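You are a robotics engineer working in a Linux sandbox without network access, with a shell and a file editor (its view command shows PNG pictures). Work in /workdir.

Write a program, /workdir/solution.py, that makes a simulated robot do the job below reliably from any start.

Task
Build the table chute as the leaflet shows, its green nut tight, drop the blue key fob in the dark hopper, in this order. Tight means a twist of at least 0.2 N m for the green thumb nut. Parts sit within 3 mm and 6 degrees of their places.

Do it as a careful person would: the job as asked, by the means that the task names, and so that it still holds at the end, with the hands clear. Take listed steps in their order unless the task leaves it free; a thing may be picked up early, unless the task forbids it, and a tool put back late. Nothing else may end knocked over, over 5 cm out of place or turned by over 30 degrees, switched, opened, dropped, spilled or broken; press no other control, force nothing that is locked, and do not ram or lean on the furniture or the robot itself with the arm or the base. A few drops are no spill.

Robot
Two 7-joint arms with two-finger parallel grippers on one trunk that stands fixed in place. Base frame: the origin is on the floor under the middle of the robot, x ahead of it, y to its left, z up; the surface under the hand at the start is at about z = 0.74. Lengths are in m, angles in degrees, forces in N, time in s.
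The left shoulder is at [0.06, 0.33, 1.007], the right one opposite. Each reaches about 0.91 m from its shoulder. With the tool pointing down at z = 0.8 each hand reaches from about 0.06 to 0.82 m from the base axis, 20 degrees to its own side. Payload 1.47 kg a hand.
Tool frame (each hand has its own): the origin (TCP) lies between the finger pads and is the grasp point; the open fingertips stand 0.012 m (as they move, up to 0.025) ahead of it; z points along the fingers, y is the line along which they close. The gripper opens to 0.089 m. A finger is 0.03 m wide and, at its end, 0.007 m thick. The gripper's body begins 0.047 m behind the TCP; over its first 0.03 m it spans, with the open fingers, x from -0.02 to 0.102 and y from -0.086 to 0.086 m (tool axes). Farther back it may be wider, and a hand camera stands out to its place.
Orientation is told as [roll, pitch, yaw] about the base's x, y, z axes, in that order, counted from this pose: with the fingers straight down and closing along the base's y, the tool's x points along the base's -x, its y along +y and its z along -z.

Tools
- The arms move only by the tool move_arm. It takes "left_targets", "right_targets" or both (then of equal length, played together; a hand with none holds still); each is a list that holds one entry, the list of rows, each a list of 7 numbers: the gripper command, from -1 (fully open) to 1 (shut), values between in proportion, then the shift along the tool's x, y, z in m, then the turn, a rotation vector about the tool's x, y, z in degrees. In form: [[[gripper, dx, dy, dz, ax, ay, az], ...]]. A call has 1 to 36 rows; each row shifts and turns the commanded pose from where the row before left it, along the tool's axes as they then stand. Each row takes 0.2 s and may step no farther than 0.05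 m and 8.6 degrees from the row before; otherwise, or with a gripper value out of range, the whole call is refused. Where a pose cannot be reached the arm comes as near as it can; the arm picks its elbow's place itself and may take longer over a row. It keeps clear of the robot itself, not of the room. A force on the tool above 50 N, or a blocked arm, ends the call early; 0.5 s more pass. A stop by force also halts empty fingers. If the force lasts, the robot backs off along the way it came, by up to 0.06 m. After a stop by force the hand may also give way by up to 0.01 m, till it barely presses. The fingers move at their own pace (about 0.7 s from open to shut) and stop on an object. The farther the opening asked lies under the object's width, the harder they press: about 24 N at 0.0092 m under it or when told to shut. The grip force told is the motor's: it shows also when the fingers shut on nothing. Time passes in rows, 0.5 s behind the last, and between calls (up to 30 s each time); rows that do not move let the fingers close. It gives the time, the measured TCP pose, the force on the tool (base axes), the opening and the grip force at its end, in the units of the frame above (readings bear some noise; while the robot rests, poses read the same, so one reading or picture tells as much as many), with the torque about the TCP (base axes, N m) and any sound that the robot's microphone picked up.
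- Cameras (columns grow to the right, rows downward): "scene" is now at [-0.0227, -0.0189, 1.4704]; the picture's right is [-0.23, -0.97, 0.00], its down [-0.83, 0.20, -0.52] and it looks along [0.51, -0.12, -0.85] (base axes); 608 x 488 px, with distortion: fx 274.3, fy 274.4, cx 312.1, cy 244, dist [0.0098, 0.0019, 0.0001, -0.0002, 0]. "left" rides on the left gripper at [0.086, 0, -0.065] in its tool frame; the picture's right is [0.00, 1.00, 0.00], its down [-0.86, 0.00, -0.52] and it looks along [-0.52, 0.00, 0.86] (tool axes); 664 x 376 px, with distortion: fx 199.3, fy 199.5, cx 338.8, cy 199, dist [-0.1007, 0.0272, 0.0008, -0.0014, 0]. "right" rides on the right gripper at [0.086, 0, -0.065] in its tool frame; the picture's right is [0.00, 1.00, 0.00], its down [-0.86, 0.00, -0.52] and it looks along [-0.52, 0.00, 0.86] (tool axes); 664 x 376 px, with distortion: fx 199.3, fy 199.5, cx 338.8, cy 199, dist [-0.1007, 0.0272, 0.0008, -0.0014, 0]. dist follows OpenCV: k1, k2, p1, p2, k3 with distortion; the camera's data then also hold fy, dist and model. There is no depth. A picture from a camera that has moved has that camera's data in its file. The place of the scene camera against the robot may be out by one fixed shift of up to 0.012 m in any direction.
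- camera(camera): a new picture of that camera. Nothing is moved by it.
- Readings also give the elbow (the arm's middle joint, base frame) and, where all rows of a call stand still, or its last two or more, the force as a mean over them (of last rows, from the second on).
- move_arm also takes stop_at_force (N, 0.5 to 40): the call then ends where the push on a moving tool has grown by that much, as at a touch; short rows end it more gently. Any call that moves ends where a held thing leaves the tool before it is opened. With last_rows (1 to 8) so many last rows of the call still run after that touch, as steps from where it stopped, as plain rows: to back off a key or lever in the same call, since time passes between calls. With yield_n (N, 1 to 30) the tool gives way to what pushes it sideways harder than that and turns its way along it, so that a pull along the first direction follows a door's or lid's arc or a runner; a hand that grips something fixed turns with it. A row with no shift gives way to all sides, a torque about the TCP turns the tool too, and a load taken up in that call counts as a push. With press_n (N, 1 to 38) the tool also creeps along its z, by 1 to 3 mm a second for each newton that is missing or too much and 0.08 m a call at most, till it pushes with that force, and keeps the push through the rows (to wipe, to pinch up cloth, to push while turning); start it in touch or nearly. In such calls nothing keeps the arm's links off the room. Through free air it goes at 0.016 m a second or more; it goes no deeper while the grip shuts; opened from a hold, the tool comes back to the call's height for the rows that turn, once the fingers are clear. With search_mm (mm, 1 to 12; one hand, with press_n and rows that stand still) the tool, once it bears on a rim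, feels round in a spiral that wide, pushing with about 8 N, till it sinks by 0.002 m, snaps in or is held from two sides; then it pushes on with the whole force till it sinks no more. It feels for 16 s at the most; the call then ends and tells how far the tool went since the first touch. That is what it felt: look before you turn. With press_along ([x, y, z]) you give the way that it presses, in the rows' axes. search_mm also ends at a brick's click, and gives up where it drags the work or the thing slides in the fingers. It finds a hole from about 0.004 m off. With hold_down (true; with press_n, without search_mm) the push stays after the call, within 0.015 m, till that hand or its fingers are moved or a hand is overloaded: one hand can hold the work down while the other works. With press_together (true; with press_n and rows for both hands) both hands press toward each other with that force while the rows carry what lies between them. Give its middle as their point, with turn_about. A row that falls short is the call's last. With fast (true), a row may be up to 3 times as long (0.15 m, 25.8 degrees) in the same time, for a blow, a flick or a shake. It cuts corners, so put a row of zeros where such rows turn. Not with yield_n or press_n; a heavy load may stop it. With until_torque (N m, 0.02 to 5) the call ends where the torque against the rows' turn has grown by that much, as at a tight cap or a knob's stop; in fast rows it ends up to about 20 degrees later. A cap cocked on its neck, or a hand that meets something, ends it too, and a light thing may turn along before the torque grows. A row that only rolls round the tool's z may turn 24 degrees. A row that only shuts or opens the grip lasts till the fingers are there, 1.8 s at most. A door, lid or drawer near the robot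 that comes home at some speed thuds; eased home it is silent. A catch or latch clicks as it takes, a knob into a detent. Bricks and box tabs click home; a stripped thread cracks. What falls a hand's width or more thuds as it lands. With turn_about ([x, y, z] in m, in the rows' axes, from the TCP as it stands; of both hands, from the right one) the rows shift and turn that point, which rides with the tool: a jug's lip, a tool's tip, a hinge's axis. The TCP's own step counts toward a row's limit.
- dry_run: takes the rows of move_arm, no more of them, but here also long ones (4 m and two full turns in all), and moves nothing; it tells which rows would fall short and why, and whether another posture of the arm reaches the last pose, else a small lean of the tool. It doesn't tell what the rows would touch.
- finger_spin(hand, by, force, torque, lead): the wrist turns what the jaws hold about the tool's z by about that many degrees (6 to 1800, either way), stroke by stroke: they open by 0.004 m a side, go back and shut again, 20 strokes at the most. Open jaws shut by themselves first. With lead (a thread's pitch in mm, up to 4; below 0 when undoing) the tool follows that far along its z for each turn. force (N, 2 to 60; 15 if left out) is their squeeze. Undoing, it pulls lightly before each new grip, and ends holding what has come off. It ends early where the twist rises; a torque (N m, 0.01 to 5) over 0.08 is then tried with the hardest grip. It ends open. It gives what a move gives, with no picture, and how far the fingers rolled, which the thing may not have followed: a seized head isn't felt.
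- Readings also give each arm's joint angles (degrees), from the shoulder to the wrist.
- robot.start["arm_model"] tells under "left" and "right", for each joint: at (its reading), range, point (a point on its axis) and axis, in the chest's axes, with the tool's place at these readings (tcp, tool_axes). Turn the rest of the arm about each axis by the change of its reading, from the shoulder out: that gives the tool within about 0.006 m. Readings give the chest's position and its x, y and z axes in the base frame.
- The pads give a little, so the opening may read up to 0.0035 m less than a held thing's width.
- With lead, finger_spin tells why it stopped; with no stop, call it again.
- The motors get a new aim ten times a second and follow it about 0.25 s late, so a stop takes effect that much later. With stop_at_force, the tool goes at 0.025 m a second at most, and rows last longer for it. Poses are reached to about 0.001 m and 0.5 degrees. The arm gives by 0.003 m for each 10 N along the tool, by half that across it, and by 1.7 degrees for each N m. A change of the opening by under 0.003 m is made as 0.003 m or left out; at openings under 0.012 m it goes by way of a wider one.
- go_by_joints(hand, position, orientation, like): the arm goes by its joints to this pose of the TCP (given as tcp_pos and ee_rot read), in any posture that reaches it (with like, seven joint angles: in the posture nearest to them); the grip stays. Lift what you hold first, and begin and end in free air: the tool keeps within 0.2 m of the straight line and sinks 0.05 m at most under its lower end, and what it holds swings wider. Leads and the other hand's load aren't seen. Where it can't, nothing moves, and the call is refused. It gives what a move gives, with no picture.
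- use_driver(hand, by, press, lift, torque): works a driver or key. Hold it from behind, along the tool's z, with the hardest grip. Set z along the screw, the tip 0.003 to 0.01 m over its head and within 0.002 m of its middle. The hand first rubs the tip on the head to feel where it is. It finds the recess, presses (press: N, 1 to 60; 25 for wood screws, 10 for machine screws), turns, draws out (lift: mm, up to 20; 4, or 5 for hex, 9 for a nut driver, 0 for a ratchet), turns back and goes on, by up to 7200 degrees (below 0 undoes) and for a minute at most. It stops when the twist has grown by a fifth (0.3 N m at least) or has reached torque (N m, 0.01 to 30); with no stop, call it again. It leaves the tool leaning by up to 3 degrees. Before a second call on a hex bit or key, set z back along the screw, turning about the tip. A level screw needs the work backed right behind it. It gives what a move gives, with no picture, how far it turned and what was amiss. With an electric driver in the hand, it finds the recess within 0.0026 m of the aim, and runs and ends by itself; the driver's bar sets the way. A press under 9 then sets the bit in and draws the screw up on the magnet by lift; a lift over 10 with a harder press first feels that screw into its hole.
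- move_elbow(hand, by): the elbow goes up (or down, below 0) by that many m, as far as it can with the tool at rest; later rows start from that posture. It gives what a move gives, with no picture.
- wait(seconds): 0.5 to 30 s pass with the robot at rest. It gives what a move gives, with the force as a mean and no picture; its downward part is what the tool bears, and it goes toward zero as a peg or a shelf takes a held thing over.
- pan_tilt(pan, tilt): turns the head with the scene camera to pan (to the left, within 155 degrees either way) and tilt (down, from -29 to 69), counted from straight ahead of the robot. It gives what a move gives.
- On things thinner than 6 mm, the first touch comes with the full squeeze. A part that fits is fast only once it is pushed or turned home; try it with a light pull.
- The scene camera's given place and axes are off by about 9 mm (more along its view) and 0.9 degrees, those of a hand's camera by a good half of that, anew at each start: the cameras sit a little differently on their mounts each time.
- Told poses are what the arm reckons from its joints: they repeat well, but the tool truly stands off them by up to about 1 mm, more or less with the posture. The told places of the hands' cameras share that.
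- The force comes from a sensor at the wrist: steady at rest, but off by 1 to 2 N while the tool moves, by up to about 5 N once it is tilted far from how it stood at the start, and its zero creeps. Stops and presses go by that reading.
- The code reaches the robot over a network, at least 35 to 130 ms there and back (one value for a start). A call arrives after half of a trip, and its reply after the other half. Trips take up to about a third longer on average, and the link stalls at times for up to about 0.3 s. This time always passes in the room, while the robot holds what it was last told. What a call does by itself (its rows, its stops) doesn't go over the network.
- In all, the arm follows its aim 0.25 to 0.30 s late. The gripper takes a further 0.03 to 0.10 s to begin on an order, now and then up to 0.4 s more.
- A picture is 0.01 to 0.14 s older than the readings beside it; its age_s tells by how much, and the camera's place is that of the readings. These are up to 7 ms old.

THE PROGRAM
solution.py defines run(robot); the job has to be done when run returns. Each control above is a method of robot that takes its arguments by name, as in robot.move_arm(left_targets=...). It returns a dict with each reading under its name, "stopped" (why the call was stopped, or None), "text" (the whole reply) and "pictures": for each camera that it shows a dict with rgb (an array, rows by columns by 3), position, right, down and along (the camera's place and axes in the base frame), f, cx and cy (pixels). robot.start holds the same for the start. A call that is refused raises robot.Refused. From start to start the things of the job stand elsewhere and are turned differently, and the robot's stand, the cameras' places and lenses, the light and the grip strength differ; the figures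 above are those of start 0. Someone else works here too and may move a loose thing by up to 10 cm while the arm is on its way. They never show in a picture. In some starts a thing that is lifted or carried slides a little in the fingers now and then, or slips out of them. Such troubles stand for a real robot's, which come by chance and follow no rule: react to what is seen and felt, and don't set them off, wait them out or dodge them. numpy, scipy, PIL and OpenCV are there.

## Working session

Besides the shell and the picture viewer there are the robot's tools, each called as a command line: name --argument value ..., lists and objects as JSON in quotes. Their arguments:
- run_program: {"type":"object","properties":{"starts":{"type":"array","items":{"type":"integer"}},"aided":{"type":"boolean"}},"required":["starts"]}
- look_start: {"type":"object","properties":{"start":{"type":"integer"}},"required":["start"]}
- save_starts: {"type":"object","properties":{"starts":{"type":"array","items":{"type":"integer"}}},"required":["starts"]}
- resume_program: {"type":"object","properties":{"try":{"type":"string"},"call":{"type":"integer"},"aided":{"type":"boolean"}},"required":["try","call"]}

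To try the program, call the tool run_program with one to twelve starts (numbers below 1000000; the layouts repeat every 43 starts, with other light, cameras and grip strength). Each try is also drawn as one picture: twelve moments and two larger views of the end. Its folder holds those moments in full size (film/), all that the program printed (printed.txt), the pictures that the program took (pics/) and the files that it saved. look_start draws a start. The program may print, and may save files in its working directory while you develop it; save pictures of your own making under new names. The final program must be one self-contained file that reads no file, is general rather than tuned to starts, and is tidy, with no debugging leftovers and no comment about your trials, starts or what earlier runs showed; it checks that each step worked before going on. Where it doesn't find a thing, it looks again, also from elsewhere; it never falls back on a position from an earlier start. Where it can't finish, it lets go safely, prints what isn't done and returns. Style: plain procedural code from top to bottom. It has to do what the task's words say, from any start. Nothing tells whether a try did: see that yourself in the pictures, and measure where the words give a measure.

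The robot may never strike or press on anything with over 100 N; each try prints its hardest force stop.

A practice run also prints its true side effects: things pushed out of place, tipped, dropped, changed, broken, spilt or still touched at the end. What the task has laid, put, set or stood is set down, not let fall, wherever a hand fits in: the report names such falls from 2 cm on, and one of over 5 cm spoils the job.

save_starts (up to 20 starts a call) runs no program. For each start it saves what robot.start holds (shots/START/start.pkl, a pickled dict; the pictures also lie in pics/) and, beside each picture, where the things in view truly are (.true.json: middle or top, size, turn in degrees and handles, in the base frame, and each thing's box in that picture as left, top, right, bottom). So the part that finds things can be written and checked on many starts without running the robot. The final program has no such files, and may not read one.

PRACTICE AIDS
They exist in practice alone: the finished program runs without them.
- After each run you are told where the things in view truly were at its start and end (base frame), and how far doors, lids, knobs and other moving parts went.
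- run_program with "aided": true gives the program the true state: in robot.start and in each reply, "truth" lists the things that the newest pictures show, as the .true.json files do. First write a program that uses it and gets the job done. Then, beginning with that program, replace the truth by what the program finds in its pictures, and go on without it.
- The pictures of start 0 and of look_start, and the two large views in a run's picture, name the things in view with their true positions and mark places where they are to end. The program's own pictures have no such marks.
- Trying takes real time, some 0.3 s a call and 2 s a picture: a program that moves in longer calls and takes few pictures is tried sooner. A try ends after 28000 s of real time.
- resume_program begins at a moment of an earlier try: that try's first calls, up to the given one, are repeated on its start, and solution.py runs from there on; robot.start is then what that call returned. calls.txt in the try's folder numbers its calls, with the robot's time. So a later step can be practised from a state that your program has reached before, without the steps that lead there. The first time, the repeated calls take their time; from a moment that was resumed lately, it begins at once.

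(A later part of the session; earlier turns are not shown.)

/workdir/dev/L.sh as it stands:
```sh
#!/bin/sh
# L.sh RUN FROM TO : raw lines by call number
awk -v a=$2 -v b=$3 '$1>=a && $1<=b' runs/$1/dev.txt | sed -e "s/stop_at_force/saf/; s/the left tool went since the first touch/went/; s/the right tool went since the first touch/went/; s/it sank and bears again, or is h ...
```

run_program --starts '[2,5,11,14]' --aided true

```text
start 2: the program ran to its end; ended at 1574 s after 769 calls; force stops 0; side effects: none; picture: runs/018_start2/film.png
truly, at the start (base frame, m): short pillar middle [0.713, 0.242, 0.773], turned 147.0 degrees; low slide section middle [0.455, 0.099, 0.774], turned -97.0 degrees; medium pillar middle [0.544, 0.244, 0.797], turned -97.0 degrees; medium slide section middle [0.364, 0.187, 0.777], turned -88.0 degrees; tall pillar middle [0.551, 0.304, 0.818], turned -97.0 degrees; high-walled slide section middle [0.317, -0.004, 0.781], turned 5.0 degrees; dark hopper middle [0.564, -0.415, 0.762], turned -108.0 degrees; green sign middle [0.317, -0.366, 0.763], turned -95.0 degrees; orange dish guard middle [0.408, -0.414, 0.745], turned 87.0 degrees; green thumb nut middle [0.544, -0.516, 0.747], turned 119.0 degrees; blue key fob middle [0.329, -0.224, 0.755], turned -95.0 degrees; dark hopper top [0.537, -0.406, 0.754], turned -108.0 degrees; print board middle [0.323, -0.298, 0.751], turned -95.0 degrees
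truly, at the end (base frame, m): short pillar middle [0.49, -0.121, 0.781], turned -90.0 degrees; low slide section middle [0.491, -0.128, 0.834], turned -90.0 degrees; medium pillar middle [0.49, -0.054, 0.799], turned 180.0 degrees; medium slide section middle [0.49, -0.061, 0.873], turned -90.0 degrees; tall pillar middle [0.49, 0.013, 0.82], turned -90.0 degrees; high-walled slide section middle [0.49, 0.008, 0.92], turned -91.0 degrees; dark hopper middle [0.519, 0.013, 0.984], turned -90.0 degrees; green sign middle [0.442, -0.054, 0.765], turned 90.0 degrees; orange dish guard middle [0.49, -0.296, 0.793], turned -180.0 degrees; green thumb nut middle [0.572, 0.012, 0.983], turned -2.0 degrees; blue key fob middle [0.495, -0.258, 0.756], turned -12.0 degrees; dark hopper top [0.49, 0.013, 0.976], turned -90.0 degrees

start 5: the program ran to its end; ended at 1205 s after 555 calls; force stops 0; side effects: none; picture: runs/018_start5/film.png
truly, at the start (base frame, m): short pillar middle [0.694, 0.355, 0.773], turned 136.0 degrees; low slide section middle [0.554, 0.178, 0.774], turned -52.0 degrees; medium pillar middle [0.688, 0.186, 0.797], turned -110.0 degrees; medium slide section middle [0.512, 0.312, 0.777], turned -81.0 degrees; tall pillar middle [0.709, 0.243, 0.818], turned -110.0 degrees; high-walled slide section middle [0.425, 0.27, 0.781], turned 83.0 degrees; dark hopper middle [0.601, -0.375, 0.762], turned 141.0 degrees; green sign middle [0.388, -0.354, 0.763], turned -82.0 degrees; orange dish guard middle [0.478, -0.545, 0.745], turned -111.0 degrees; green thumb nut middle [0.483, -0.392, 0.747], turned 153.0 degrees; blue key fob middle [0.367, -0.213, 0.755], turned -82.0 degrees; dark hopper top [0.619, -0.353, 0.754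], turned 141.0 degrees; print board middle [0.378, -0.287, 0.751], turned -82.0 degrees; clear dish middle [0.406, 0.005, 0.769], turned 67.0 degrees
truly, at the end (base frame, m): short pillar middle [0.54, -0.071, 0.781], turned -90.0 degrees; low slide section middle [0.54, -0.078, 0.834], turned -90.0 degrees; medium pillar middle [0.54, -0.003, 0.799], turned -180.0 degrees; medium slide section middle [0.54, -0.01, 0.873], turned -90.0 degrees; tall pillar middle [0.54, 0.063, 0.82], turned 180.0 degrees; high-walled slide section middle [0.54, 0.058, 0.92], turned -90.0 degrees; dark hopper middle [0.568, 0.063, 0.984], turned -90.0 degrees; green sign middle [0.33, -0.283, 0.747], turned 22.0 degrees; orange dish guard middle [0.54, -0.244, 0.793], turned -180.0 degrees; green thumb nut middle [0.466, -0.356, 0.754], turned 174.0 degrees; blue key fob middle [0.395, -0.173, 0.748], turned -142.0 degrees; dark hopper top [0.54, 0.063, 0.975], turned -90.0 degrees
FAILED nut
FAILED sign
FAILED fob

start 11: the program ran to its end; ended at 1794 s after 827 calls; force stops 0; side effects: none; picture: runs/018_start11/film.png
truly, at the start (base frame, m): short pillar middle [0.726, 0.399, 0.75], turned -80.0 degrees; low slide section middle [0.57, 0.264, 0.774], turned -84.0 degrees; medium pillar middle [0.663, 0.356, 0.797], turned -88.0 degrees; medium slide section middle [0.336, 0.309, 0.777], turned -64.0 degrees; tall pillar middle [0.66, 0.416, 0.818], turned -88.0 degrees; high-walled slide section middle [0.346, 0.482, 0.781], turned 108.0 degrees; dark hopper middle [0.573, -0.226, 0.762], turned 171.0 degrees; green sign middle [0.323, -0.293, 0.763], turned -104.0 degrees; orange dish guard middle [0.391, -0.251, 0.748], turned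 -60.0 degrees; green thumb nut middle [0.481, -0.308, 0.747], turned -6.0 degrees; blue key fob middle [0.358, -0.154, 0.755], turned -104.0 degrees; dark hopper top [0.577, -0.199, 0.754], turned 171.0 degrees; print board middle [0.339, -0.227, 0.751], turned -104.0 degrees; clear dish middle [0.355, 0.133, 0.769], turned 179.0 degrees
truly, at the end (base frame, m): low slide section middle [0.491, 0.022, 0.834], turned -90.0 degrees; medium pillar middle [0.49, 0.096, 0.799], turned -180.0 degrees; medium slide section middle [0.49, 0.089, 0.873], turned -90.0 degrees; tall pillar middle [0.49, 0.163, 0.82], turned 0.0 degrees; high-walled slide section middle [0.49, 0.158, 0.92], turned -90.0 degrees; dark hopper middle [0.519, 0.163, 0.984], turned -91.0 degrees; green sign middle [0.442, 0.097, 0.765], turned -90.0 degrees; orange dish guard middle [0.49, -0.144, 0.793], turned -180.0 degrees; green thumb nut middle [0.572, 0.162, 0.983], turned 96.0 degrees; blue key fob middle [0.48, -0.058, 0.751], turned -79.0 degrees; dark hopper top [0.49, 0.163, 0.976], turned -91.0 degrees

start 14: the program ran to its end; ended at 1709 s after 847 calls; force stops 0; side effects: none; picture: runs/018_start14/film.png
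truly, at the start (base frame, m): short pillar middle [0.905, 0.316, 0.773], turned -125.0 degrees; low slide section middle [0.683, 0.239, 0.774], turned -92.0 degrees; medium pillar middle [0.699, 0.425, 0.797], turned -103.0 degrees; medium slide section middle [0.498, 0.413, 0.777], turned -74.0 degrees; tall pillar middle [0.712, 0.484, 0.818], turned -103.0 degrees; high-walled slide section middle [0.512, 0.268, 0.781], turned -44.0 degrees; dark hopper middle [0.646, -0.295, 0.762], turned -11.0 degrees; green sign middle [0.469, -0.248, 0.763], turned -97.0 degrees; orange dish guard middle [0.771, -0.275, 0.745], turned -143.0 degrees; green thumb nut middle [0.686, -0.443, 0.747], turned -28.0 degrees; blue key fob middle [0.487, -0.106, 0.755], turned -97.0 degrees; dark hopper top [0.64, -0.322, 0.754], turned -11.0 degrees; print board middle [0.478, -0.181, 0.751], turned -97.0 degrees
truly, at the end (base frame, m): low slide section middle [0.64, 0.022, 0.834], turned -90.0 degrees; medium pillar middle [0.64, 0.096, 0.799], turned 90.0 degrees; medium slide section middle [0.64, 0.089, 0.873], turned -90.0 degrees; tall pillar middle [0.64, 0.163, 0.82], turned -1.0 degrees; high-walled slide section middle [0.64, 0.158, 0.92], turned -92.0 degrees; dark hopper middle [0.668, 0.159, 0.984], turned -87.0 degrees; green sign middle [0.549, 0.096, 0.747], turned 90.0 degrees; orange dish guard middle [0.64, -0.146, 0.793], turned -180.0 degrees; green thumb nut middle [0.722, 0.162, 0.983], turned 32.0 degrees; blue key fob middle [0.661, -0.094, 0.756], turned 19.0 degrees; dark hopper top [0.64, 0.158, 0.976], turned -87.0 degrees
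FAILED sign
```

```bash
cd /workdir; N=70 python3 dev/sum.py 018_start2 170;N=70 python3 dev/sum.py 018_start5 170
```

```text
018_start2 calls 769 t 1573.5 aim 1.1 1.7 0.9! 1.2! 1.7 2.4 3.0 2.5 0.5 1.3 0.9 nut True M0.15
  55 #SLID short pillar [-66. -49.4 176.2] gravity [-0. -0. 1.] tilt 0 90
  56 #SLID short pillar [-1.1 1.9 1. ] gravity [ 0. -0. 1.] tilt 90 90
  56 = put lost
  65 = search_near True true [696. 247. 750.] tilt 90 err [-1. 1.6 -0.1] tilt 90 cpu13
  78 #SLID short pillar [2. 0.9 1. ] gravity [0.5 0. 0.9] tilt 90 0
  84 #SLID short pillar [1.1 0.7 1.9] gravity [ 0.5 -0. 0.9] tilt 0 1
  103 #SLID medium pillar [-70. 3.2 172.7] gravity [0. 0. 1.] tilt 0 90
  103 #MOVED medium slide section [0.364, 0.187, 0.777] -88.0 -> [0.333, 0.19, 0.777] -52.0 0
  104 = put lost
  113 = follow False sup 0.15
  113 = search_near True true [434. 249. 750.] tilt 90 err [-0.1 1.7 -0.1] tilt 90 cpu11
  130 #SLID medium pillar [-1.6 -1.6 -0.3] gravity [-0.8 -0. 0.6] tilt 90 179
  147 #SLID tall pillar [-109.5 75.4 183.7] gravity [0. 0. 1.] tilt 0 90
  148 = put lost
  157 = search_near True true [410. 281. 750.] tilt 90 err [-15. 5.8 0.2] tilt 90 cpu19
  175 = feel_home False seated-aim [ 0.5 -0.8 -11.9] seated-global [ 0.7 -1.5 -11.9]
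  176 = goal_for_held <tall pillar left c1.9 w20 tilt 140/40 cam -180/90 open 40/40>
  178 !REFUSED go_by_joints it found no way there; nothing moved
  180 #SLID tall pillar [0.7 0.7 3.5] gravity [ 0.6 -0. 0.8] tilt 90 179
  189 #SLID tall pillar [ 1.7 -0.1 -1.5] gravity [0.7 0. 0.7] tilt 179 179
  189 = feel_home False seated-aim [ 0.4 -1.1 -10.5] seated-global [ 0.5 -0.8 -10.5]
  190 = goal_for_held <tall pillar left c2.4 w20 tilt 140/40 cam -180/180 open 40/40>
  192 !REFUSED go_by_joints it found no way there; nothing moved
  193 #SLID tall pillar [ 1.6 -0.4 2.5] gravity [-0.3 0. 0.9] tilt 179 120
  217 #SLID low slide section [ 53.7 11.9 133.2] gravity [-0. -0. 1.] tilt 0 0
  218 = put lost
  227 = search_near True true [425. 98. 774.] tilt 0 err [0.2 0.9 0.1] tilt 0 cpu3
  259 #SLID medium slide section [-55.7 -47.8 146.3] gravity [ 0. -0. 1.] tilt 0 0
  260 = put lost
  269 = search_near True true [351. 124. 777.] tilt 0 err [0.2 2.3 0.6] tilt 0 cpu3
  280 #SLID medium slide section [-0.4 0. 4.7] gravity [-0. -0. 1.] tilt 0 4
  284 = has_slid True held[ 0.1 -0. 3.5 0. 3.4 -0. ]
  284 = goal_for_held <medium section left c0.1 w56 tilt 3/3 cam -0/-90 open 76/76>
  305 #SLID high-walled slide section [ 3.2 -0.4 146.3] gravity [-0.2 -0. 1. ] tilt 0 0
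  306 = put lost
  315 = search_near True true [360. -3. 781.] tilt 0 err [-0.6 1.3 0.4] tilt 0 cpu32
  326 #SLID high-walled slide section [ 35.9 -51.9 175.2] gravity [ 0. -0. 1.] tilt 0 82
  326 .go_by_joints l dt1.9 dq251 off224 [373.6 -3.7 985.8] F [-0.3 -0.3 0.4] w0.0 stopped: the held thing left the tool {heard: thud, stopped (left hand): the held thing l
  327 #SLID high-walled slide section [4.2 0.7 4.1] gravity [ 0. -0. 1.] tilt 82 90
  327 = put lost
  337 = search_near True true [373. -70. 772.] tilt 90 err [-1.5 -0. 0.5] tilt 90 cpu26
  337 = next_move <high section left c13.6 w68 tilt 30/60 cam -77/-180 open 88/88> TABLE [300.5 144.1 740. ] cpu8
  348 .move_arm l 2 {stop_at_force: 15} [367.5 -54.1 838.5] F [ 0.5 -0.3 0.6] w48.4 row 2: the held thing left the tool
  349 = take lost
  360 = search_near True true [369. -50. 768.] tilt 90 err [-1. -0.2 -0.2] tilt 90 cpu15
  360 = next_move <high section left c13.6 w68 tilt 30/60 cam -101/-180 open 88/88> TABLE [300.5 144.1 740. ] cpu8
  377 #SLID high-walled slide section [-2. -0.7 0.3] gravity [-0.9 0. 0.5] tilt 90 1
  383 = put again
  402 #MOVED high-walled slide section [0.492, 0.006, 0.92] -90.0 -> [0.49, 0.008, 0.92] -90.0 1
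  416 #SLID dark hopper [119.6 -46.7 149.1] gravity [-0. -0. 1.] tilt 0 0
  416 #MOVED orange dish guard [0.408, -0.414, 0.745] 87.0 -> [0.395, -0.418, 0.745] 81.0 81
  417 = put lost
  426 = search_near True true [ 543. -386. 762.] tilt 0 err [-1.6 -0.4 0. ] tilt 0 cpu24
  437 #SLID dark hopper [-1.4 0. 3.5] gravity [ 0. -0. 1.] tilt 0 4
  444 #SLID dark hopper [ 2.2 -0.5 -7.6] gravity [-0. -0. 1.] tilt 4 0
  459 #SLID green thumb nut [-57.7 26.2 130.3] gravity [ 0. -0. 1.] tilt 0 0
  460 = put lost
  469 = search_near True true [ 597. -536. 747.] tilt 0 err [-1.1 0.4 -0.5] tilt 0
  564 #SLID orange dish guard [ 65.4 7.6 125.2] gravity [ 0.7 -0. 0.7] tilt 81 98
  565 = put lost
  574 = search_near True true [ 497. -374. 751.] tilt 98 err [-1.2 -0.1 1.2] tilt 97 cpu11
  574 = next_move <guard right c11.8 w58 tilt 4/10 cam -90/-45 open 78/78> TABLE [361.8 -46.4 742.8] cpu21
  594 = put again
  596 !REFUSED go_by_joints it found no way there; nothing moved
  598 !REFUSED go_by_joints it found no way there; nothing moved
  600 !REFUSED go_by_joints it found no way there; nothing moved
  602 !REFUSED go_by_joints it found no way there; nothing moved
  602 = take again
  604 !REFUSED go_by_joints it found no way there; nothing moved
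  605 !REFUSED go_by_joints it found no way there; nothing moved
  ...
  699 = put again cpu1
  738 #SLID blue key fob [ 61. -0.1 126.2] gravity [-0. 0. 1.] tilt 90 0
  739 = put lost
  750 = search_near True true [ 353. -157. 743.] tilt 0 err [-1.6 -0.8 -0.2] tilt 90 cpu5
018_start5 calls 555 t 1204.9 aim 2.1 1.2 0.4 2.5 2.2 0.3! 5.4! 6.6! 1.6 1.1 0.9 
  54 #SLID short pillar [ 25.5 60.1 140.2] gravity [-0. -0. 1.] tilt 0 90
  55 = put lost
  64 = search_near True true [652. 296. 750.] tilt 90 err [-1.1 -0.2 -0.1] tilt 90 cpu14
  81 = has_slid True held[ 0.8 0.1 -0.2 -0. 2.8 0. ]
  81 = goal_for_held <short pillar left c2.4 w20 tilt 47/47 cam 0/-90 open 40/40>
  106 #SLID medium pillar [ 16.5 72.2 132.3] gravity [-0. -0. 1.] tilt 0 0
  107 = put lost
  116 = search_near True true [589. 202. 791.] tilt 0 err [-0.7 -0.7 0. ] tilt 0 cpu17
  151 #MOVED medium slide section [0.512, 0.312, 0.777] -81.0 -> [0.474, 0.323, 0.777] -64.0 0
  151 #SLID tall pillar [-69.2 21.3 198.6] gravity [-0. -0. 1.] tilt 0 90
  151 #MOVED high-walled slide section [0.425, 0.27, 0.781] 83.0 -> [0.422, 0.269, 0.781] 86.0 0
  152 = put lost
  161 = follow False sup 0.18
  161 = search_near True true [590. 298. 750.] tilt 90 err [-0.8 -0.2 -0.1] tilt 90 cpu21
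  180 #MOVED tall pillar [0.541, 0.063, 0.82] 180.0 -> [0.54, 0.063, 0.824] 180.0 180
  197 = put lost
  206 = search_near True true [553. 178. 774.] tilt 0 err [-32.5 -39. 2.9] tilt 7 cpu13
  241 = put lost
  250 = search_near True true [474. 323. 777.] tilt 0 err [ 16.3 -96.9 0.6] tilt 0 cpu13
  284 = put lost
  293 = search_near True true [422. 269. 781.] tilt 0 err [109.9 -65.2 -7. ] tilt 90 cpu14
  309 = has_slid True held[ 2.7 0. 4. -0. -6.8 0. ]
  309 = goal_for_held <high section left c4.1 w56 tilt 63/63 cam -180/90 open 76/76>
  314 #MOVED low slide section [0.553, 0.178, 0.774] -52.0 -> [0.54, -0.077, 0.834] -90.0 0
  314 #MOVED medium slide section [0.474, 0.323, 0.777] -64.0 -> [0.54, -0.012, 0.873] -90.0 1
  314 #MOVED tall pillar [0.54, 0.063, 0.824] 180.0 -> [0.54, 0.063, 0.82] 180.0 180
  316 = feel_home False seated-aim [-0.1 0.3 13.4] seated-global [ 0.6 -2.2 13.4]
  317 = goal_for_held <high section left c7.1 w56 tilt 63/63 cam -180/90 open 76/76>
  324 = feel_home False seated-aim [-5. 2.1 13.8] seated-global [-4.4 -0.4 13.8]
  325 = goal_for_held <high section left c10.1 w56 tilt 63/63 cam -180/90 open 76/76>
  332 #MOVED tall pillar [0.54, 0.063, 0.82] 180.0 -> [0.54, 0.066, 0.821] -180.0 178
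  332 = feel_home False seated-aim [-0.3 6.6 14.1] seated-global [ 0.3 4. 14.1]
  333 #MOVED tall pillar [0.54, 0.066, 0.821] -180.0 -> [0.54, 0.063, 0.82] -180.0 180
  333 = goal_for_held <high section left c3.4 w56 tilt 63/63 cam -180/0 open 76/76> TABLE [363.2 213.6 740. ]
  344 = put again cpu1
  347 = follow False sup 0.37
  347 = take lost
  356 = search_near True true [365. 213. 781.] tilt 0 err [-0.4 0.2 0.4] tilt 0 cpu13
  388 #SLID dark hopper [-41.6 11.6 160. ] gravity [ 0.2 -0. 1. ] tilt 0 0
  389 = put lost
  398 = search_near True true [ 574. -390. 762.] tilt 0 err [-1.6 -1.8 -0. ] tilt 0 cpu21
  409 #SLID dark hopper [-17.7 -36.4 177.6] gravity [-0.1 -0. 1. ] tilt 0 0
  409 .go_by_joints r dt1.8 dq90 off51 [ 660.9 -240.7 943.5] F [-1.1 8.1 2. ] w0.0 stopped: the held thing left the tool {heard: thud, stopped (right hand): the held thing 
  410 #SLID dark hopper [-16.5 -2.2 -5.2] gravity [-0.1 -0. 1. ] tilt 0 0
  410 = put lost
  417 = search_near True true [ 681. -178. 762.] tilt 0 err [-0.7 -1.2 -0. ] tilt 0 cpu18
  435 #SLID dark hopper [-2. 1.5 -0.7] gravity [ 0.2 -0. 1. ] tilt 0 0
  450 #SLID green thumb nut [ 19.7 71.8 133.3] gravity [-0.2 -0. 1. ] tilt 0 90
  451 = put lost
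  460 = search_near True true [ 466. -356. 754.] tilt 90 err [-1. -1.8 -0.4] tilt 90 cpu1
  460 = next_move None cpu92
  460 #FAILED nut
  470 #SLID orange dish guard [ 12.9 -39.4 120.6] gravity [-0.4 -0. 0.9] tilt 81 81
  471 = put lost
  480 = search_near True true [ 393. -525. 745.] tilt 81 err [-2.3 -1.2 -1.7] tilt 83 cpu9
  491 #SLID orange dish guard [ 2.1 -0.4 0.9] gravity [-0.9 -0. 0.3] tilt 81 2
  499 #MOVED orange dish guard [0.54, -0.247, 0.793] -180.0 -> [0.54, -0.247, 0.796] -180.0 2
  500 #MOVED orange dish guard [0.54, -0.247, 0.796] -180.0 -> [0.54, -0.244, 0.793] -180.0 2
  509 #MOVED clear dish [0.406, 0.005, 0.769] 67.0 -> [0.369, 0.006, 0.764] 65.0 0
  512 = follow False sup 0.39
  512 = nudge_dish None
  524 #SLID green sign [ 78.3 -27.9 134.9] gravity [ 0.3 -0. 0.9] tilt 0 92
  525 = put lost
  534 = search_near True true [ 330. -283. 747.] tilt 92 err [-0.3 -2.2 -0.6] tilt 90 cpu2
  534 = next_move None cpu2
  534 #FAILED sign
  544 #SLID blue key fob [ 39.3 -20.2 139.1] gravity [-0. -0. 1.] tilt 91 166
  545 = put lost
  554 = search_near True true [ 395. -173. 748.] tilt 166 err [-1.7 -2.4 -5.2] tilt 90 cpu6
  554 = next_move None cpu2
  ...
  545 = put lost
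  554 = search_near True true [ 395. -173. 748.] tilt 166 err [-1.7 -2.4 -5.2] tilt 90 cpu6
  554 = next_move None cpu2
  554 #FAILED fob
```

```bash
cd /workdir; sed -i 's/^            if .#MOVED. in s and re.search(r.fob|nut.,s) and k>len(L)-40: continue/&\n            if "#SLID" in s and (not os.environ.get("SLID") and ("INJECT" in L[k-1] or max(abs(float(x)) for x in re.search(r"\\[(.*?)\\]",s)[1].split())<3.4)) or "= put lost" in s: continue\n            if "REFUSED" in s and o and "REFUSED" in o[-1]: o[-1]+=" "+w[0];continue/' dev/sum.py; N=70 python3 dev/sum.py 018_start11 150;N=70 python3 dev/sum.py 018_start14 150
```

```text
018_start11 calls 827 t 1794.5 aim 0.6 0.4! 5.3! 6.1! 4.5 0.4 1.9 1.0 2.4 0.2 0.4 0.9 nut True M0.33
  20 = find_the_rest None [short pillar] cpu53
  41 = find_the_rest None [short pillar] cpu21
  78 = next_move <short pillar left c10.7 w20 tilt 0/0 cam 10/0 open 40/40> TABLE [281.9 -24.5 749.9] cpu22
  100 = search_near True true [727. 359. 750.] tilt 90 err [-0.3 1.8 -0.1] tilt 90 cpu13
  100 = next_move <short pillar left c10.4 w20 tilt 0/0 cam 21/0 open 40/40> TABLE [281.9 -24.5 749.9] cpu23
  120 = put again
  154 #SLID medium pillar [ 0.2 -10.8 22.9] gravity [-0. 0. 1.] tilt 29 71
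  163 = search_near True true [629. 350. 766.] tilt 71 err [-1. 5. -8.1] tilt 81 cpu17
  167 = follow False sup 0.32
  167 = take lost
  177 = search_near True true [629. 350. 766.] tilt 71 err [ 0.3 6. -8.1] tilt 81 cpu17
  185 #MOVED medium pillar [0.629, 0.35, 0.766] -82.0 -> [0.628, 0.355, 0.766] -76.0 71
  189 !REFUSED go_by_joints it found no way there; nothing moved
  199 #SLID medium pillar [-0. -1.6 3.8] gravity [-0.9 -0. 0.3] tilt 83 175
  199 = feel_home False seated-aim [-0. -0.4 20.9] seated-global [ 1. -1.4 20.9]
  200 = goal_for_held <medium pillar left c6.8 w20 tilt 110/70 cam 0/-0 open 40/40>
  209 = feel_home False seated-aim [-5.2 -1.2 19.3] seated-global [-5.5 -1.4 19.3]
  210 = goal_for_held <medium pillar left c7.3 w20 tilt 110/70 cam 0/-90 open 40/27>
  212 !REFUSED go_by_joints it found no way there; nothing moved
  222 = feel_home False seated-aim [ 1.1 -6. 18.4] seated-global [ 1.8 -6.3 18.4]
  223 = goal_for_held <medium pillar left c1.3 w20 tilt 110/20 cam 0/-45 open 40/40> TABLE [351. -60.6 749.9]
  226 = has_slid True held[-2.2 0.3 -5.4 -0. -5.6 -0. ]
  226 = goal_for_held <medium pillar left c1.3 w20 tilt 104/14 cam 0/-0 open 40/40> TABLE [380.9 -4.5 749.9]
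  229 = goal_for_held <medium pillar left c1.3 w20 tilt 104/14 cam 0/-45 open 40/40> TABLE [351. -60.6 749.9]
  232 = goal_for_held <medium pillar left c1.3 w20 tilt 104/14 cam 0/-135 open 40/40> TABLE [609. 18.9 749.9]
  235 = goal_for_held <medium pillar left c1.3 w20 tilt 104/14 cam 0/-90 open 40/40> TABLE [314.9 -75.5 749.9]
  246 = put again cpu7
  261 = has_slid True held[-1.2 0. 5.6 0. 4.4 -0. ]
  261 = goal_for_held <medium pillar left c4.9 w20 tilt 134/46 cam 0/90 open 40/40>
  296 = search_near True true [751. 307. 750.] tilt 90 err [-0.4 1.9 -0.1] tilt 90 cpu12
  316 #MOVED tall pillar [0.491, 0.163, 0.82] 0.0 -> [0.49, 0.164, 0.823] 0.0 180
  317 #MOVED tall pillar [0.49, 0.164, 0.823] 0.0 -> [0.49, 0.163, 0.82] 0.0 180
  343 = search_near True true [574. 252. 774.] tilt 0 err [0.5 1.1 0.1] tilt 0 cpu2
  389 = search_near True true [351. 309. 773.] tilt 90 err [-0.1 1. -0.6] tilt 90 cpu12
  434 = search_near True true [403. 422. 781.] tilt 0 err [-0.4 0.5 0.4] tilt 0 cpu14
  476 = search_near True true [ 586. -211. 765.] tilt 8 err [-0.6 -0.2 0.7] tilt 8 cpu24
  529 = search_near True true [ 513. -258. 747.] tilt 0 err [-0.8 -1.2 -0.5] tilt 0
  540 #MOVED green thumb nut [0.513, -0.258, 0.747] -14.0 -> [0.463, -0.207, 0.747] -11.0 0
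  544 = take lost
  558 = search_near True true [ 463. -207. 747.] tilt 0 err [-1.2 -0.2 -0.5] tilt 0 cpu1
  662 = search_near True true [ 414. -212. 748.] tilt 77 err [-1.2 -0.4 -0.1] tilt 80 cpu11
  674 !REFUSED go_by_joints it found no way there; nothing moved
  697 #MOVED clear dish [0.355, 0.133, 0.769] 179.0 -> [0.319, 0.147, 0.764] -180.0 0
  700 = nudge_dish None
  714 #SLID green sign [-1.6 -0.3 3.6] gravity [ 0.3 -0. 0.9] tilt 82 90
  723 = search_near True true [ 409. -275. 742.] tilt 90 err [-0.9 -0.7 0.4] tilt 90 cpu2
  723 = next_move <sign right c16.5 w60 tilt 30/60 cam -14/90 open 80/80> TABLE [645. 54.9 740. ] cpu6
  743 = put again
  756 !REFUSED go_by_joints it found no way there; nothing moved 757
  804 = search_near True true [ 371. -170. 755.] tilt 90 err [-1. -0.5 0.3] tilt 0 cpu5
018_start14 calls 847 t 1708.7 aim 0.9 2.0 0.6 1.3 1.8 2.0 1.0 1.1 4.4 nut True M0.31
  54 #SLID short pillar [-0.8 3.7 0.6] gravity [-0.8 -0. 0.6] tilt 5 0
  67 = search_near True true [827. 286. 773.] tilt 0 err [-0.2 2. -0. ] tilt 0 cpu14
  78 !REFUSED go_by_joints it found no way there; nothing moved 79
  116 = search_near True true [749. 370. 754.] tilt 87 err [ 0. 1.4 -0.2] tilt 86 cpu17
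  116 = next_move <medium pillar left c13.0 w20 tilt 26/60 cam 127/-135 open 40/40> TABLE [449.5 -25. 740. ] cpu14
  126 .move_arm l 2 {stop_at_force: 15} [763.9 352.1 814.8] F [-3.2 -1.2 -0.7] w0.0 row 1: the held thing left the tool
  127 = take lost
  137 = search_near True true [753. 366. 753.] tilt 87 err [0.1 1.9 0.3] tilt 86 cpu15
  137 = next_move <medium pillar left c11.0 w20 tilt 4/0 cam -66/90 open 40/40> TABLE [449.6 186. 749.9] cpu15
  156 = put again
  203 = search_near True true [581. 521. 750.] tilt 90 err [ 0.1 1.5 -0.1] tilt 90 cpu20
  214 !REFUSED go_by_joints it found no way there; nothing moved
  229 = sits_home False sup 0.78
  263 = search_near True true [622. 248. 774.] tilt 0 err [-0.2 0.4 0.1] tilt 0 cpu14
  310 = search_near True true [545. 343. 777.] tilt 0 err [-0.5 1.1 0.6] tilt 0 cpu13
  332 = sits_home False sup 0.25
  366 = search_near True true [556. 321. 768.] tilt 90 err [ 0.6 0.6 -0.2] tilt 90 cpu14
  366 = next_move <high section left c12.8 w68 tilt 30/60 cam 17/-135 open 88/88> TABLE [463.6 296.1 740. ] cpu6
  380 = has_slid True held[-2.3 -0.2 2.2 -0. -2.6 0. ]
  380 = goal_for_held <high section left c3.7 w68 tilt 63/63 cam 90/-135 open 88/88> TABLE [463.6 296.1 740. ]
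  388 = put again
  392 = follow False sup 0.39
  392 = take lost
  401 = search_near True true [463. 293. 781.] tilt 0 err [0.4 1.2 0.4] tilt 0 cpu11
  422 = next_move <hopper right c7.3 w32 tilt 0/0 cam 79/-90 open 52/52> TABLE [464.6 103.1 740. ] cpu8
  434 #SLID dark hopper [-4.1 4.6 4.6] gravity [-0. -0. 1.] tilt 12 5
  443 = search_near True true [ 680. -192. 768.] tilt 5 err [-0.7 0.2 -0.3] tilt 5 cpu23
  443 = next_move <hopper right c14.7 w3 tilt 23/25 cam -116/-45 open 23/23> TABLE [514.6 255.1 740. ] cpu7
  463 = put again
  479 #SLID dark hopper [-1.2 0.9 3.9] gravity [-0.2 0. 1. ] tilt 0 5
  486 #SLID dark hopper [ 2.3 0.2 -5.8] gravity [-0.2 -0. 1. ] tilt 5 1
  491 = next_move <nut right c10.0 w27 tilt 0/0 cam 115/15 open 47/47> TABLE [464.5 55. 740. ] cpu8
  512 = search_near True true [ 653. -408. 747.] tilt 0 err [-0.7 0.1 -0.5] tilt 0
  512 = next_move <nut right c9.8 w27 tilt 0/0 cam 90/-45 open 47/47> TABLE [464.5 55. 740. ] cpu10
  532 = put again
  641 #MOVED dark hopper [0.668, 0.162, 0.984] -90.0 -> [0.668, 0.159, 0.984] -87.0 0
  676 = search_near True true [ 744. -276. 745.] tilt 81 err [-1.1 -0.5 -0.8] tilt 83 cpu11
  718 = search_near True true [ 417. -213. 745.] tilt 99 err [-0.1 0.3 -2.6] tilt 90 cpu3
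  733 !REFUSED go_by_joints it found no way there; nothing moved
  746 #MOVED green sign [0.584, 0.096, 0.765] 89.0 -> [0.549, 0.096, 0.747] 90.0 72
  748 = sits_home False sup 0.06
  760 = sits_home False sup 0.22
  771 = search_near True true [549. 96. 747.] tilt 72 err [ 1.4 1.6 -4.6] tilt 90 cpu2
  771 = next_move None cpu2
  771 #FAILED sign
  794 = search_near True true [548. -72. 743.] tilt 0 err [-1.3 -0.2 -0.2] tilt 90 cpu6
  794 = next_move <fob left c22.6 w45 tilt 60/60 cam -7/-135 open 65/65> TABLE [443.1 248.4 742.8] cpu7
  809 = goal_for_held <fob left c7.1 w45 tilt 30/60 cam -90/-135 open 65/65> TABLE [443.1 248.4 742.8]
  812 = goal_for_held <fob left c10.0 w45 tilt 30/60 cam -90/-135 open 65/65> TABLE [443.1 248.4 742.8]
  815 = goal_for_held <fob left c4.2 w45 tilt 30/60 cam -90/90 open 65/65> TABLE [449.6 104.3 742.8]
  826 = put again cpu1
```

```bash
cd /workdir; dev/L.sh 018_start14 474 492 150; echo ...; dev/L.sh 018_start14 545 562 150; echo ...;  dev/L.sh 018_start14 618 650 170
```

```text
 474 1001.9 mv l 3 {saf: 5} [454.7 317.6 768.3] F [0. 0. 0.5] w52.1 
 475 1004.5 mv l 1 [454.8 317.5 768.4] F [-0.1 0. 0.5] w31.9 
 476 1005.7 mv l 2 {saf: 15} [455.5 318.1 808.4] F [ 0. -0.1 0. ] w31.9 
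 477 1008.2 mv l 1 [455.5 318.1 808.2] F [-0.1 -0.2 0. ] w31.9 
 477 1009.0 = take held 
 477 1009.0 put <hopper left c2.2 w32 tilt 10/10 cam 90/-0 open 52/52>
 478 1009.0 mv l 6 [ 456. 318.4 1008.6] F [0.2 0. 0.1] w31.9 
 479 1011.1 #SLID dark hopper [-1.2 0.9 3.9] gravity [-0.2 0. 1. ] tilt 0 5
 479 1011.1 gj l dt3.3 dq126 off2 [ 726.1 162.6 1064.8] F [-1.3 -1. 0.2] w31.9 
 480 1014.4 mv l 2 {saf: 6} [ 726.2 162.3 1025.3] F [-1.5 -1.2 0.1] w31.9 
 481 1016.8 mv l 1 [ 726.2 162.2 1025.2] F [-1.4 -1.2 0. ] w31.9 
 482 1017.6 .look left held err [0.1 1. 4.8] yaw -90.0 tilt 5
 482 1017.6 = has_slid False held[ 0.3 -0.1 -0. 0. -0. -0. ] 
 482 1017.6 = plate_offset [-0. 0.9 0. ] y-0 
 483 1017.6 mv l 2 {saf: 4} [ 726. 163.2 1018.8] F [-1.4 -1.3 0.1] w31.9 
 484 1019.0 mv l 13 {saf: 4} [ 725.6 162.8 1003.3] F [-2.4 -1. 0.6] w31.9 row 8: touch 
 485 1021.3 mv l 5 {press_n: 7} [725.2 163.9 997.6] F [-1.5 -1.3 0. ] w31.9 
 486 1022.9 #SLID dark hopper [ 2.3 0.2 -5.8] gravity [-0.2 -0. 1. ] tilt 5 1
 486 1022.9 mv l 5 {press_n: 12, search_mm: 4} [725.9 163.2 989.5] F [-1.8 -0.9 1.6] w31.9 row 5: sank {went: [0.0001, 0.0001, -0.0001]}
 487 1032.2 mv l 5 {press_n: 14} [725.8 163.1 989.4] F [-7. 0.5 13. ] w31.9 
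 487 1033.9 = feel_home True seated-aim [ 0.4 -0.9 -1.4] seated-global [ 0.3 0. -1.4] 
 488 1033.9 mv l 2 [725.9 163.1 989.5] F [-5.1 -0.4 4.3] w31.9 
 489 1034.9 mv l 1 [725.8 163.1 989.5] F [-1.7 -1.2 0.8] w52.1 
 490 1036.3 mv l 3 {saf: 8} [ 712.8 162.7 1066.2] F [-1.4 -1.1 0.7] w52.1 
 491 1040.4 .look left 
 491 1040.4 = sits_home True sup 0.49 
 491 1040.4 = put home 
 491 1040.4 = in_the_way None 
 491 1040.4 = next_move <nut right c10.0 w27 tilt 0/0 cam 115/15 open 47/47> TABLE [464.5 55. 740. ] cpu8
 491 1040.4 take <nut right c10.0 w27 tilt 0/0 cam 115/15 open 47/47> TABLE [464.5 55. 740. ]
 492 1040.4 gj l dt10.7 dq69 off0 [ 269.4 550.1 1129.9] F [-1.1 -0.4 0.8] w52.1 
 492 1051.1 = park True 
...
 545 1158.8 mv l 1 [469.8 57.2 809.3] F [-0.5 0.3 0. ] M0.01 nut -152.0 0.787 w27.0 
 545 1159.6 = take held 
 545 1159.6 put <nut left c4.9 w27 tilt 10/10 cam -30/30 open 47/47>
 546 1159.6 #SLID green thumb nut [ 0.4 -0.1 -2.5] gravity [-0.2 -0. 1. ] tilt 0 0
 546 1159.6 mv l 5 [469.7 57.3 969.8] F [-0.5 0.4 -0.2] M0.00 nut -151.0 0.95 w26.2 
 547 1161.7 #SLID green thumb nut [-1.9 1.1 -0.2] gravity [-0.2 -0. 1. ] tilt 0 1
 547 1161.7 gj l dt4.4 dq183 off3 [ 657.1 171.2 1160.9] F [-1.2 -0.9 0.6] M-0.01 nut 44.0 1.141 w26.2 
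 548 1166.1 mv l 4 [ 718.2 160.8 1065.7] F [-1.9 -0.6 1.1] M-0.02 nut 44.0 1.047 w26.2 
 549 1167.6 mv l 2 {saf: 6} [ 718. 160.7 1025.1] F [-1.2 -1.1 0.4] M0.00 nut 44.0 1.006 w26.2 
 550 1170.0 mv l 1 [ 718. 160.7 1025.1] F [-1.2 -0.9 0.4] M0.00 nut 44.0 1.006 w26.2 
 551 1171.0 .look left held err [-0.8 0.6 -3.5] yaw 44.0 tilt 0
 551 1171.0 = has_slid False held[-0.3 -0.1 -0. 0. 0. 0. ] 
 551 1171.0 = plate_offset [-0.1 0.2 0. ] y-0 
 552 1171.0 mv l 2 {saf: 4} [ 718.2 160.5 1020. ] F [-0.9 -1.1 0.3] M0.01 nut 44.0 1.001 w26.2 
 553 1172.4 mv l 8 {saf: 4} [ 718.1 160.8 1008.3] F [-0.8 -1.3 1. ] M0.00 nut 44.0 0.989 w26.2 row 6: touch 
 554 1174.1 mv l 4 {saf: 3} [ 718.1 160.8 1008.3] F [-1.1 -1.4 0.4] M0.00 nut 44.0 0.989 w26.2 row 2: touch 
 555 1175.2 mv l 2 {saf: 4} [ 718.2 160.8 1008.3] F [-4.4 -0.7 0.8] M0.01 nut 44.0 0.989 w26.2 
 555 1176.3 = start_thread True 
 555 1176.3 tighten <nut left c4.9 w27 tilt 10/10 cam -30/30 open 47/47>
 556 1176.3 mv l 1 [ 718.2 160.8 1008.3] F [-4.4 -1. 0.9] M0.01 nut 44.0 0.989 w26.2 
 557 1177.1 mv l 17 {until_torque: 0.13999999999999999, fast: False} [ 722. 168.3 1007.8] F [ 3.9 1.1 -0.6] M0.05 nut -76.0 0.989 w26.2 
 558 1181.5 mv l 1 [ 722. 168.2 1007.8] F [-1.8 -0.1 -0.1] M0.04 nut -76.0 0.989 w35.0 
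 559 1183.1 mv l 9 {fast: True} [ 718.5 159.7 1008.2] F [-1.1 -1.2 0.9] M0.00 nut -76.0 0.989 w35.0 
 560 1185.5 mv l 1 [ 718.1 160.6 1007.8] F [-3.2 0.5 1. ] M0.02 nut -76.0 0.989 w26.2 
 561 1186.8 mv l 9 {until_torque: 0.13999999999999999, fast: np.True_} [ 722.3 168.3 1007.6] F [0.4 2.6 0.1] M0.08 nut 164.0 0.988 w26.2 
 562 1189.2 mv l 1 [ 721.4 165.9 1007.8] F [-1.7 -0.1 0.1] M0.03 nut 164.0 0.988 w35.0 
...
 618 1277.4 mv l 1 [ 717.9 160.4 1004.5] F [-1.2 -0.8 0.5] M0.00 nut 148.0 0.985 w27.4 
 619 1278.5 mv l 9 {until_torque: 0.13999999999999999, fast: np.True_} [ 722. 168.3 1004. ] F [3.3 1.3 0. ] M0.07 nut 29.0 0.985 w27.4 
 620 1280.9 mv l 1 [ 722.1 168.4 1004. ] F [-1.6 -0.3 0. ] M0.03 nut 29.0 0.985 w35.3 
 621 1282.3 mv l 9 {fast: True} [ 718.6 159.9 1004.8] F [-1.2 -1. 0.8] M-0.01 nut 29.0 0.985 w35.3 
 622 1284.8 mv l 1 [ 718.2 160.7 1004.8] F [-2.6 0.4 0.8] M0.02 nut 28.0 0.985 w27.4 
 623 1285.8 mv l 9 {until_torque: 0.13999999999999999, fast: np.True_} [ 722.2 167.6 1004.2] F [0. 2.3 1.1] M0.03 nut -92.0 0.985 w27.4 
 624 1288.3 mv l 1 [ 721.9 165.4 1003.9] F [-1.4 -0.4 -0.1] M0.03 nut -92.0 0.985 w35.3 
 625 1289.3 mv l 9 {fast: True} [ 718.8 160. 1003.9] F [-1. -1. 0.8] M-0.01 nut -92.0 0.985 w35.3 
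 626 1291.8 mv l 1 [ 718.7 160.8 1004.4] F [-2.9 0.6 1.1] M0.02 nut -92.0 0.985 w27.4 
 627 1292.8 mv l 9 {until_torque: 0.13999999999999999, fast: np.True_} [ 722.4 167.3 1003.8] F [-1. 2.6 1.6] M0.02 nut 148.0 0.984 w27.4 
 628 1295.2 mv l 1 [ 721.8 165.5 1003. ] F [-1.4 -0.3 -0.3] M0.02 nut 148.0 0.984 w35.3 
 629 1296.3 mv l 9 {fast: True} [ 720.2 159. 1003.3] F [-1.2 -1.1 0.8] M0.00 nut 148.0 0.984 w35.3 
 630 1298.7 mv l 1 [ 718.8 160.7 1003.3] F [-2.9 1.2 1.2] M0.02 nut 148.0 0.984 w27.4 
 631 1299.7 mv l 9 {until_torque: 0.13999999999999999, fast: np.True_} [ 722.1 167.2 1002.9] F [-2.3 2.5 0. ] M0.05 nut 28.0 0.984 w27.4 
 632 1302.2 mv l 1 [ 722.3 165.3 1002.6] F [-1.5 0. -0.1] M0.03 nut 28.0 0.984 w35.3 
 633 1303.2 mv l 9 {fast: True} [ 720. 158.8 1003.2] F [-0.9 -1. 0.4] M0.00 nut 28.0 0.984 w35.3 
 634 1305.7 mv l 1 [ 719.4 161.3 1003.9] F [-4.1 1.8 1.2] M0.03 nut 25.0 0.984 w27.4 
 635 1306.9 mv l 9 {until_torque: 0.13999999999999999, fast: np.True_} [ 722.4 166.4 1003.2] F [-4.1 2. 1.3] M-0.01 nut -95.0 0.984 w27.4 
 636 1309.3 mv l 1 [ 723.4 164.5 1002.1] F [-1.1 -0.4 -0.2] M0.01 nut -95.0 0.984 w35.3 
 637 1310.6 mv l 9 {fast: True} [ 720.4 158.1 1003.3] F [-0.8 -0.9 0.7] M0.00 nut -95.0 0.984 w35.3 
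 638 1313.0 mv l 1 [ 720. 161.5 1003.1] F [-3.8 2.7 1.4] M0.03 nut -100.0 0.984 w27.0 
 639 1314.3 mv l 9 {until_torque: 0.13999999999999999, fast: np.True_} [ 722.1 165.9 1002.7] F [-8.2 3.6 1.7] M0.03 nut 139.0 0.983 w27.0 
 640 1316.7 mv l 1 [ 722.1 165.9 1002.7] F [-1.6 -0.2 -0.1] M0.02 nut 139.0 0.983 w35.0 
 641 1318.2 #MOVED dark hopper [0.668, 0.162, 0.984] -90.0 -> [0.668, 0.159, 0.984] -87.0 0
 641 1318.2 mv l 9 {fast: True} [ 720.7 158. 1002.8] F [-0.7 -1.1 0.7] M-0.01 nut 139.0 0.983 w35.0 
 642 1320.6 mv l 1 [ 719.8 161.3 1002.8] F [-5.4 2.8 1.9] M0.02 nut 135.0 0.983 w26.2 
 643 1321.6 mv l 9 {until_torque: 0.13999999999999999, fast: np.True_} [ 721.1 165.4 1002.7] F [-0.4 -0.2 -0.2] M-0.10 nut 43.0 0.983 w26.2 row 8: the torque grew by the 
 644 1323.8 mv l 1 [ 721.1 165.4 1002.7] F [-1.6 -0.4 -0.1] M0.02 nut 44.0 0.983 w35.0 
 645 1324.8 mv l 8 {fast: True} [ 718.1 160.4 1005.3] F [-0.9 -1.3 0.7] M0.00 nut 44.0 0.983 w35.0 
 646 1327.0 mv l 1 [ 718.1 160.5 1005.2] F [-0.4 -0.8 0.7] M-0.01 nut 44.0 0.983 w26.2 
 647 1328.1 mv l 2 [ 718. 160.8 1005.2] F [-1.9 -0.9 0.9] M0.14 nut 41.0 0.983 w26.2 
 648 1329.1 mv l 2 [ 717.8 160.8 1005.2] F [-0.7 -0.9 0.7] M0.19 nut 38.0 0.983 w26.2 
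 649 1330.2 mv l 2 [ 717.7 161. 1005.2] F [-0.1 -1.2 0.6] M0.17 nut 36.0 0.983 w26.2 
 650 1331.2 mv l 2 [ 717.7 161.3 1005.2] F [-0.1 -1.7 0.8] M0.23 nut 34.0 0.983 w26.2 
```

```bash
cd /workdir; dev/L.sh 018_start2 530 555 170
```

```text
 530 1099.8 mv r 13 {fast: True} [ 571.9 12.6 1006.4] F [ 0.5 -0.9 0.2] M0.00 nut -179.0 0.983 w34.8 
 531 1103.0 mv r 1 [ 571.7 11.8 1006.3] F [ 0.3 -2.1 0.1] M0.03 nut -179.0 0.983 w26.4 
 532 1104.2 mv r 13 {until_torque: 0.13999999999999999, fast: np.True_} [ 572.2 11.6 1006. ] F [-1.1 -2.5 1.2] M-0.14 nut 10.0 0.983 w26.4 row 13: the torque grew by the 
 533 1107.3 mv r 1 [ 572.2 11.7 1005.9] F [ 0.8 -1. 0.3] M0.00 nut 10.0 0.983 w34.8 
 534 1108.3 mv r 13 {fast: True} [ 571.9 12. 1004.9] F [ 0.5 -0.7 0.2] M0.00 nut 10.0 0.983 w34.8 
 535 1111.5 mv r 1 [ 571.8 12. 1005. ] F [ 0.4 -0.7 0.4] M0.01 nut 10.0 0.983 w27.2 
 536 1112.4 mv r 2 [ 571.8 12. 1005. ] F [ 0.6 -1.6 0.6] M0.16 nut 7.0 0.983 w27.2 
 537 1113.4 mv r 2 [ 571.8 12. 1005. ] F [ 0.6 -1.3 0.3] M0.20 nut 4.0 0.983 w27.2 
 538 1114.4 mv r 2 [ 571.8 12. 1005. ] F [-0.1 -1.5 0.8] M0.14 nut 4.0 0.983 w27.2 
 539 1115.4 mv r 2 [ 571.8 12. 1004.9] F [-0.2 -1.3 0.4] M0.13 nut 3.0 0.983 w27.2 
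 540 1116.3 mv r 2 [ 571.8 12.1 1004.9] F [-1.7 -1.9 0.5] M0.11 nut 3.0 0.983 w27.2 
 541 1117.3 mv r 2 [ 572.1 11.9 1004.9] F [ 0.8 -0.7 0.2] M0.04 nut 3.0 0.983 w27.2 
 542 1118.3 mv r 2 [ 572.1 11.9 1004.9] F [1.6 0. 0.1] M0.07 nut 3.0 0.983 w26.8 
 543 1119.3 mv r 2 [ 572.2 11.8 1004.9] F [ 1. -0.4 0.4] M0.08 nut 3.0 0.983 w26.8 
 544 1120.2 mv r 2 [ 572.1 11.9 1004.9] F [ 1.6 -0.3 0.4] M0.16 nut 3.0 0.983 w26.4 
 545 1121.2 mv r 2 [ 572. 12. 1004.9] F [ 0.6 -1.3 0.4] M0.21 nut 2.0 0.983 w26.4 
 546 1122.2 mv r 2 [ 571.9 12.1 1004.9] F [ 0.9 -0.5 0.4] M0.21 nut 0.0 0.983 w26.8 
 547 1123.2 mv r 2 [ 571.9 12.1 1004.9] F [ 1.3 -0.3 0.2] M0.25 nut -2.0 0.983 w26.8 
 548 1124.2 mv r 2 [ 571.9 12.1 1004.8] F [ 2. -0.2 0.2] M0.23 nut -2.0 0.983 w26.8 
 549 1125.1 mv r 2 [ 571.9 12.2 1004.8] F [ 0.2 -1.2 0.2] M0.20 nut -2.0 0.983 w27.2 
 550 1126.1 mv r 2 [ 571.9 12.2 1004.8] F [-0.3 -1.7 1. ] M0.15 nut -2.0 0.983 w27.2 
 550 1127.1 = tighten True 
 551 1127.1 mv r 2 [ 571.9 12.2 1004.8] F [ 1.6 -0.3 0.1] w27.2 
 552 1128.1 mv r 1 [ 571.9 12.1 1004.8] F [ 0.8 -0.8 0.2] w47.2 
 553 1129.0 mv r 3 {saf: 8} [ 572. 11.9 1084.3] F [ 0.7 -0.9 0.2] w47.2 
 554 1133.0 .look right 
 554 1133.0 = sits_home True sup 0.77 
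 554 1133.0 = put home 
 554 1133.0 = next_move <guard right c4.9 w58 tilt 42/40 cam -11/90 open 78/78> cpu1
 554 1133.0 take <guard right c4.9 w58 tilt 42/40 cam -11/90 open 78/78>
 555 1133.0 mv r 1 [ 572. 11.8 1084.2] F [ 0.7 -0.8 0.6] w78.4 
```

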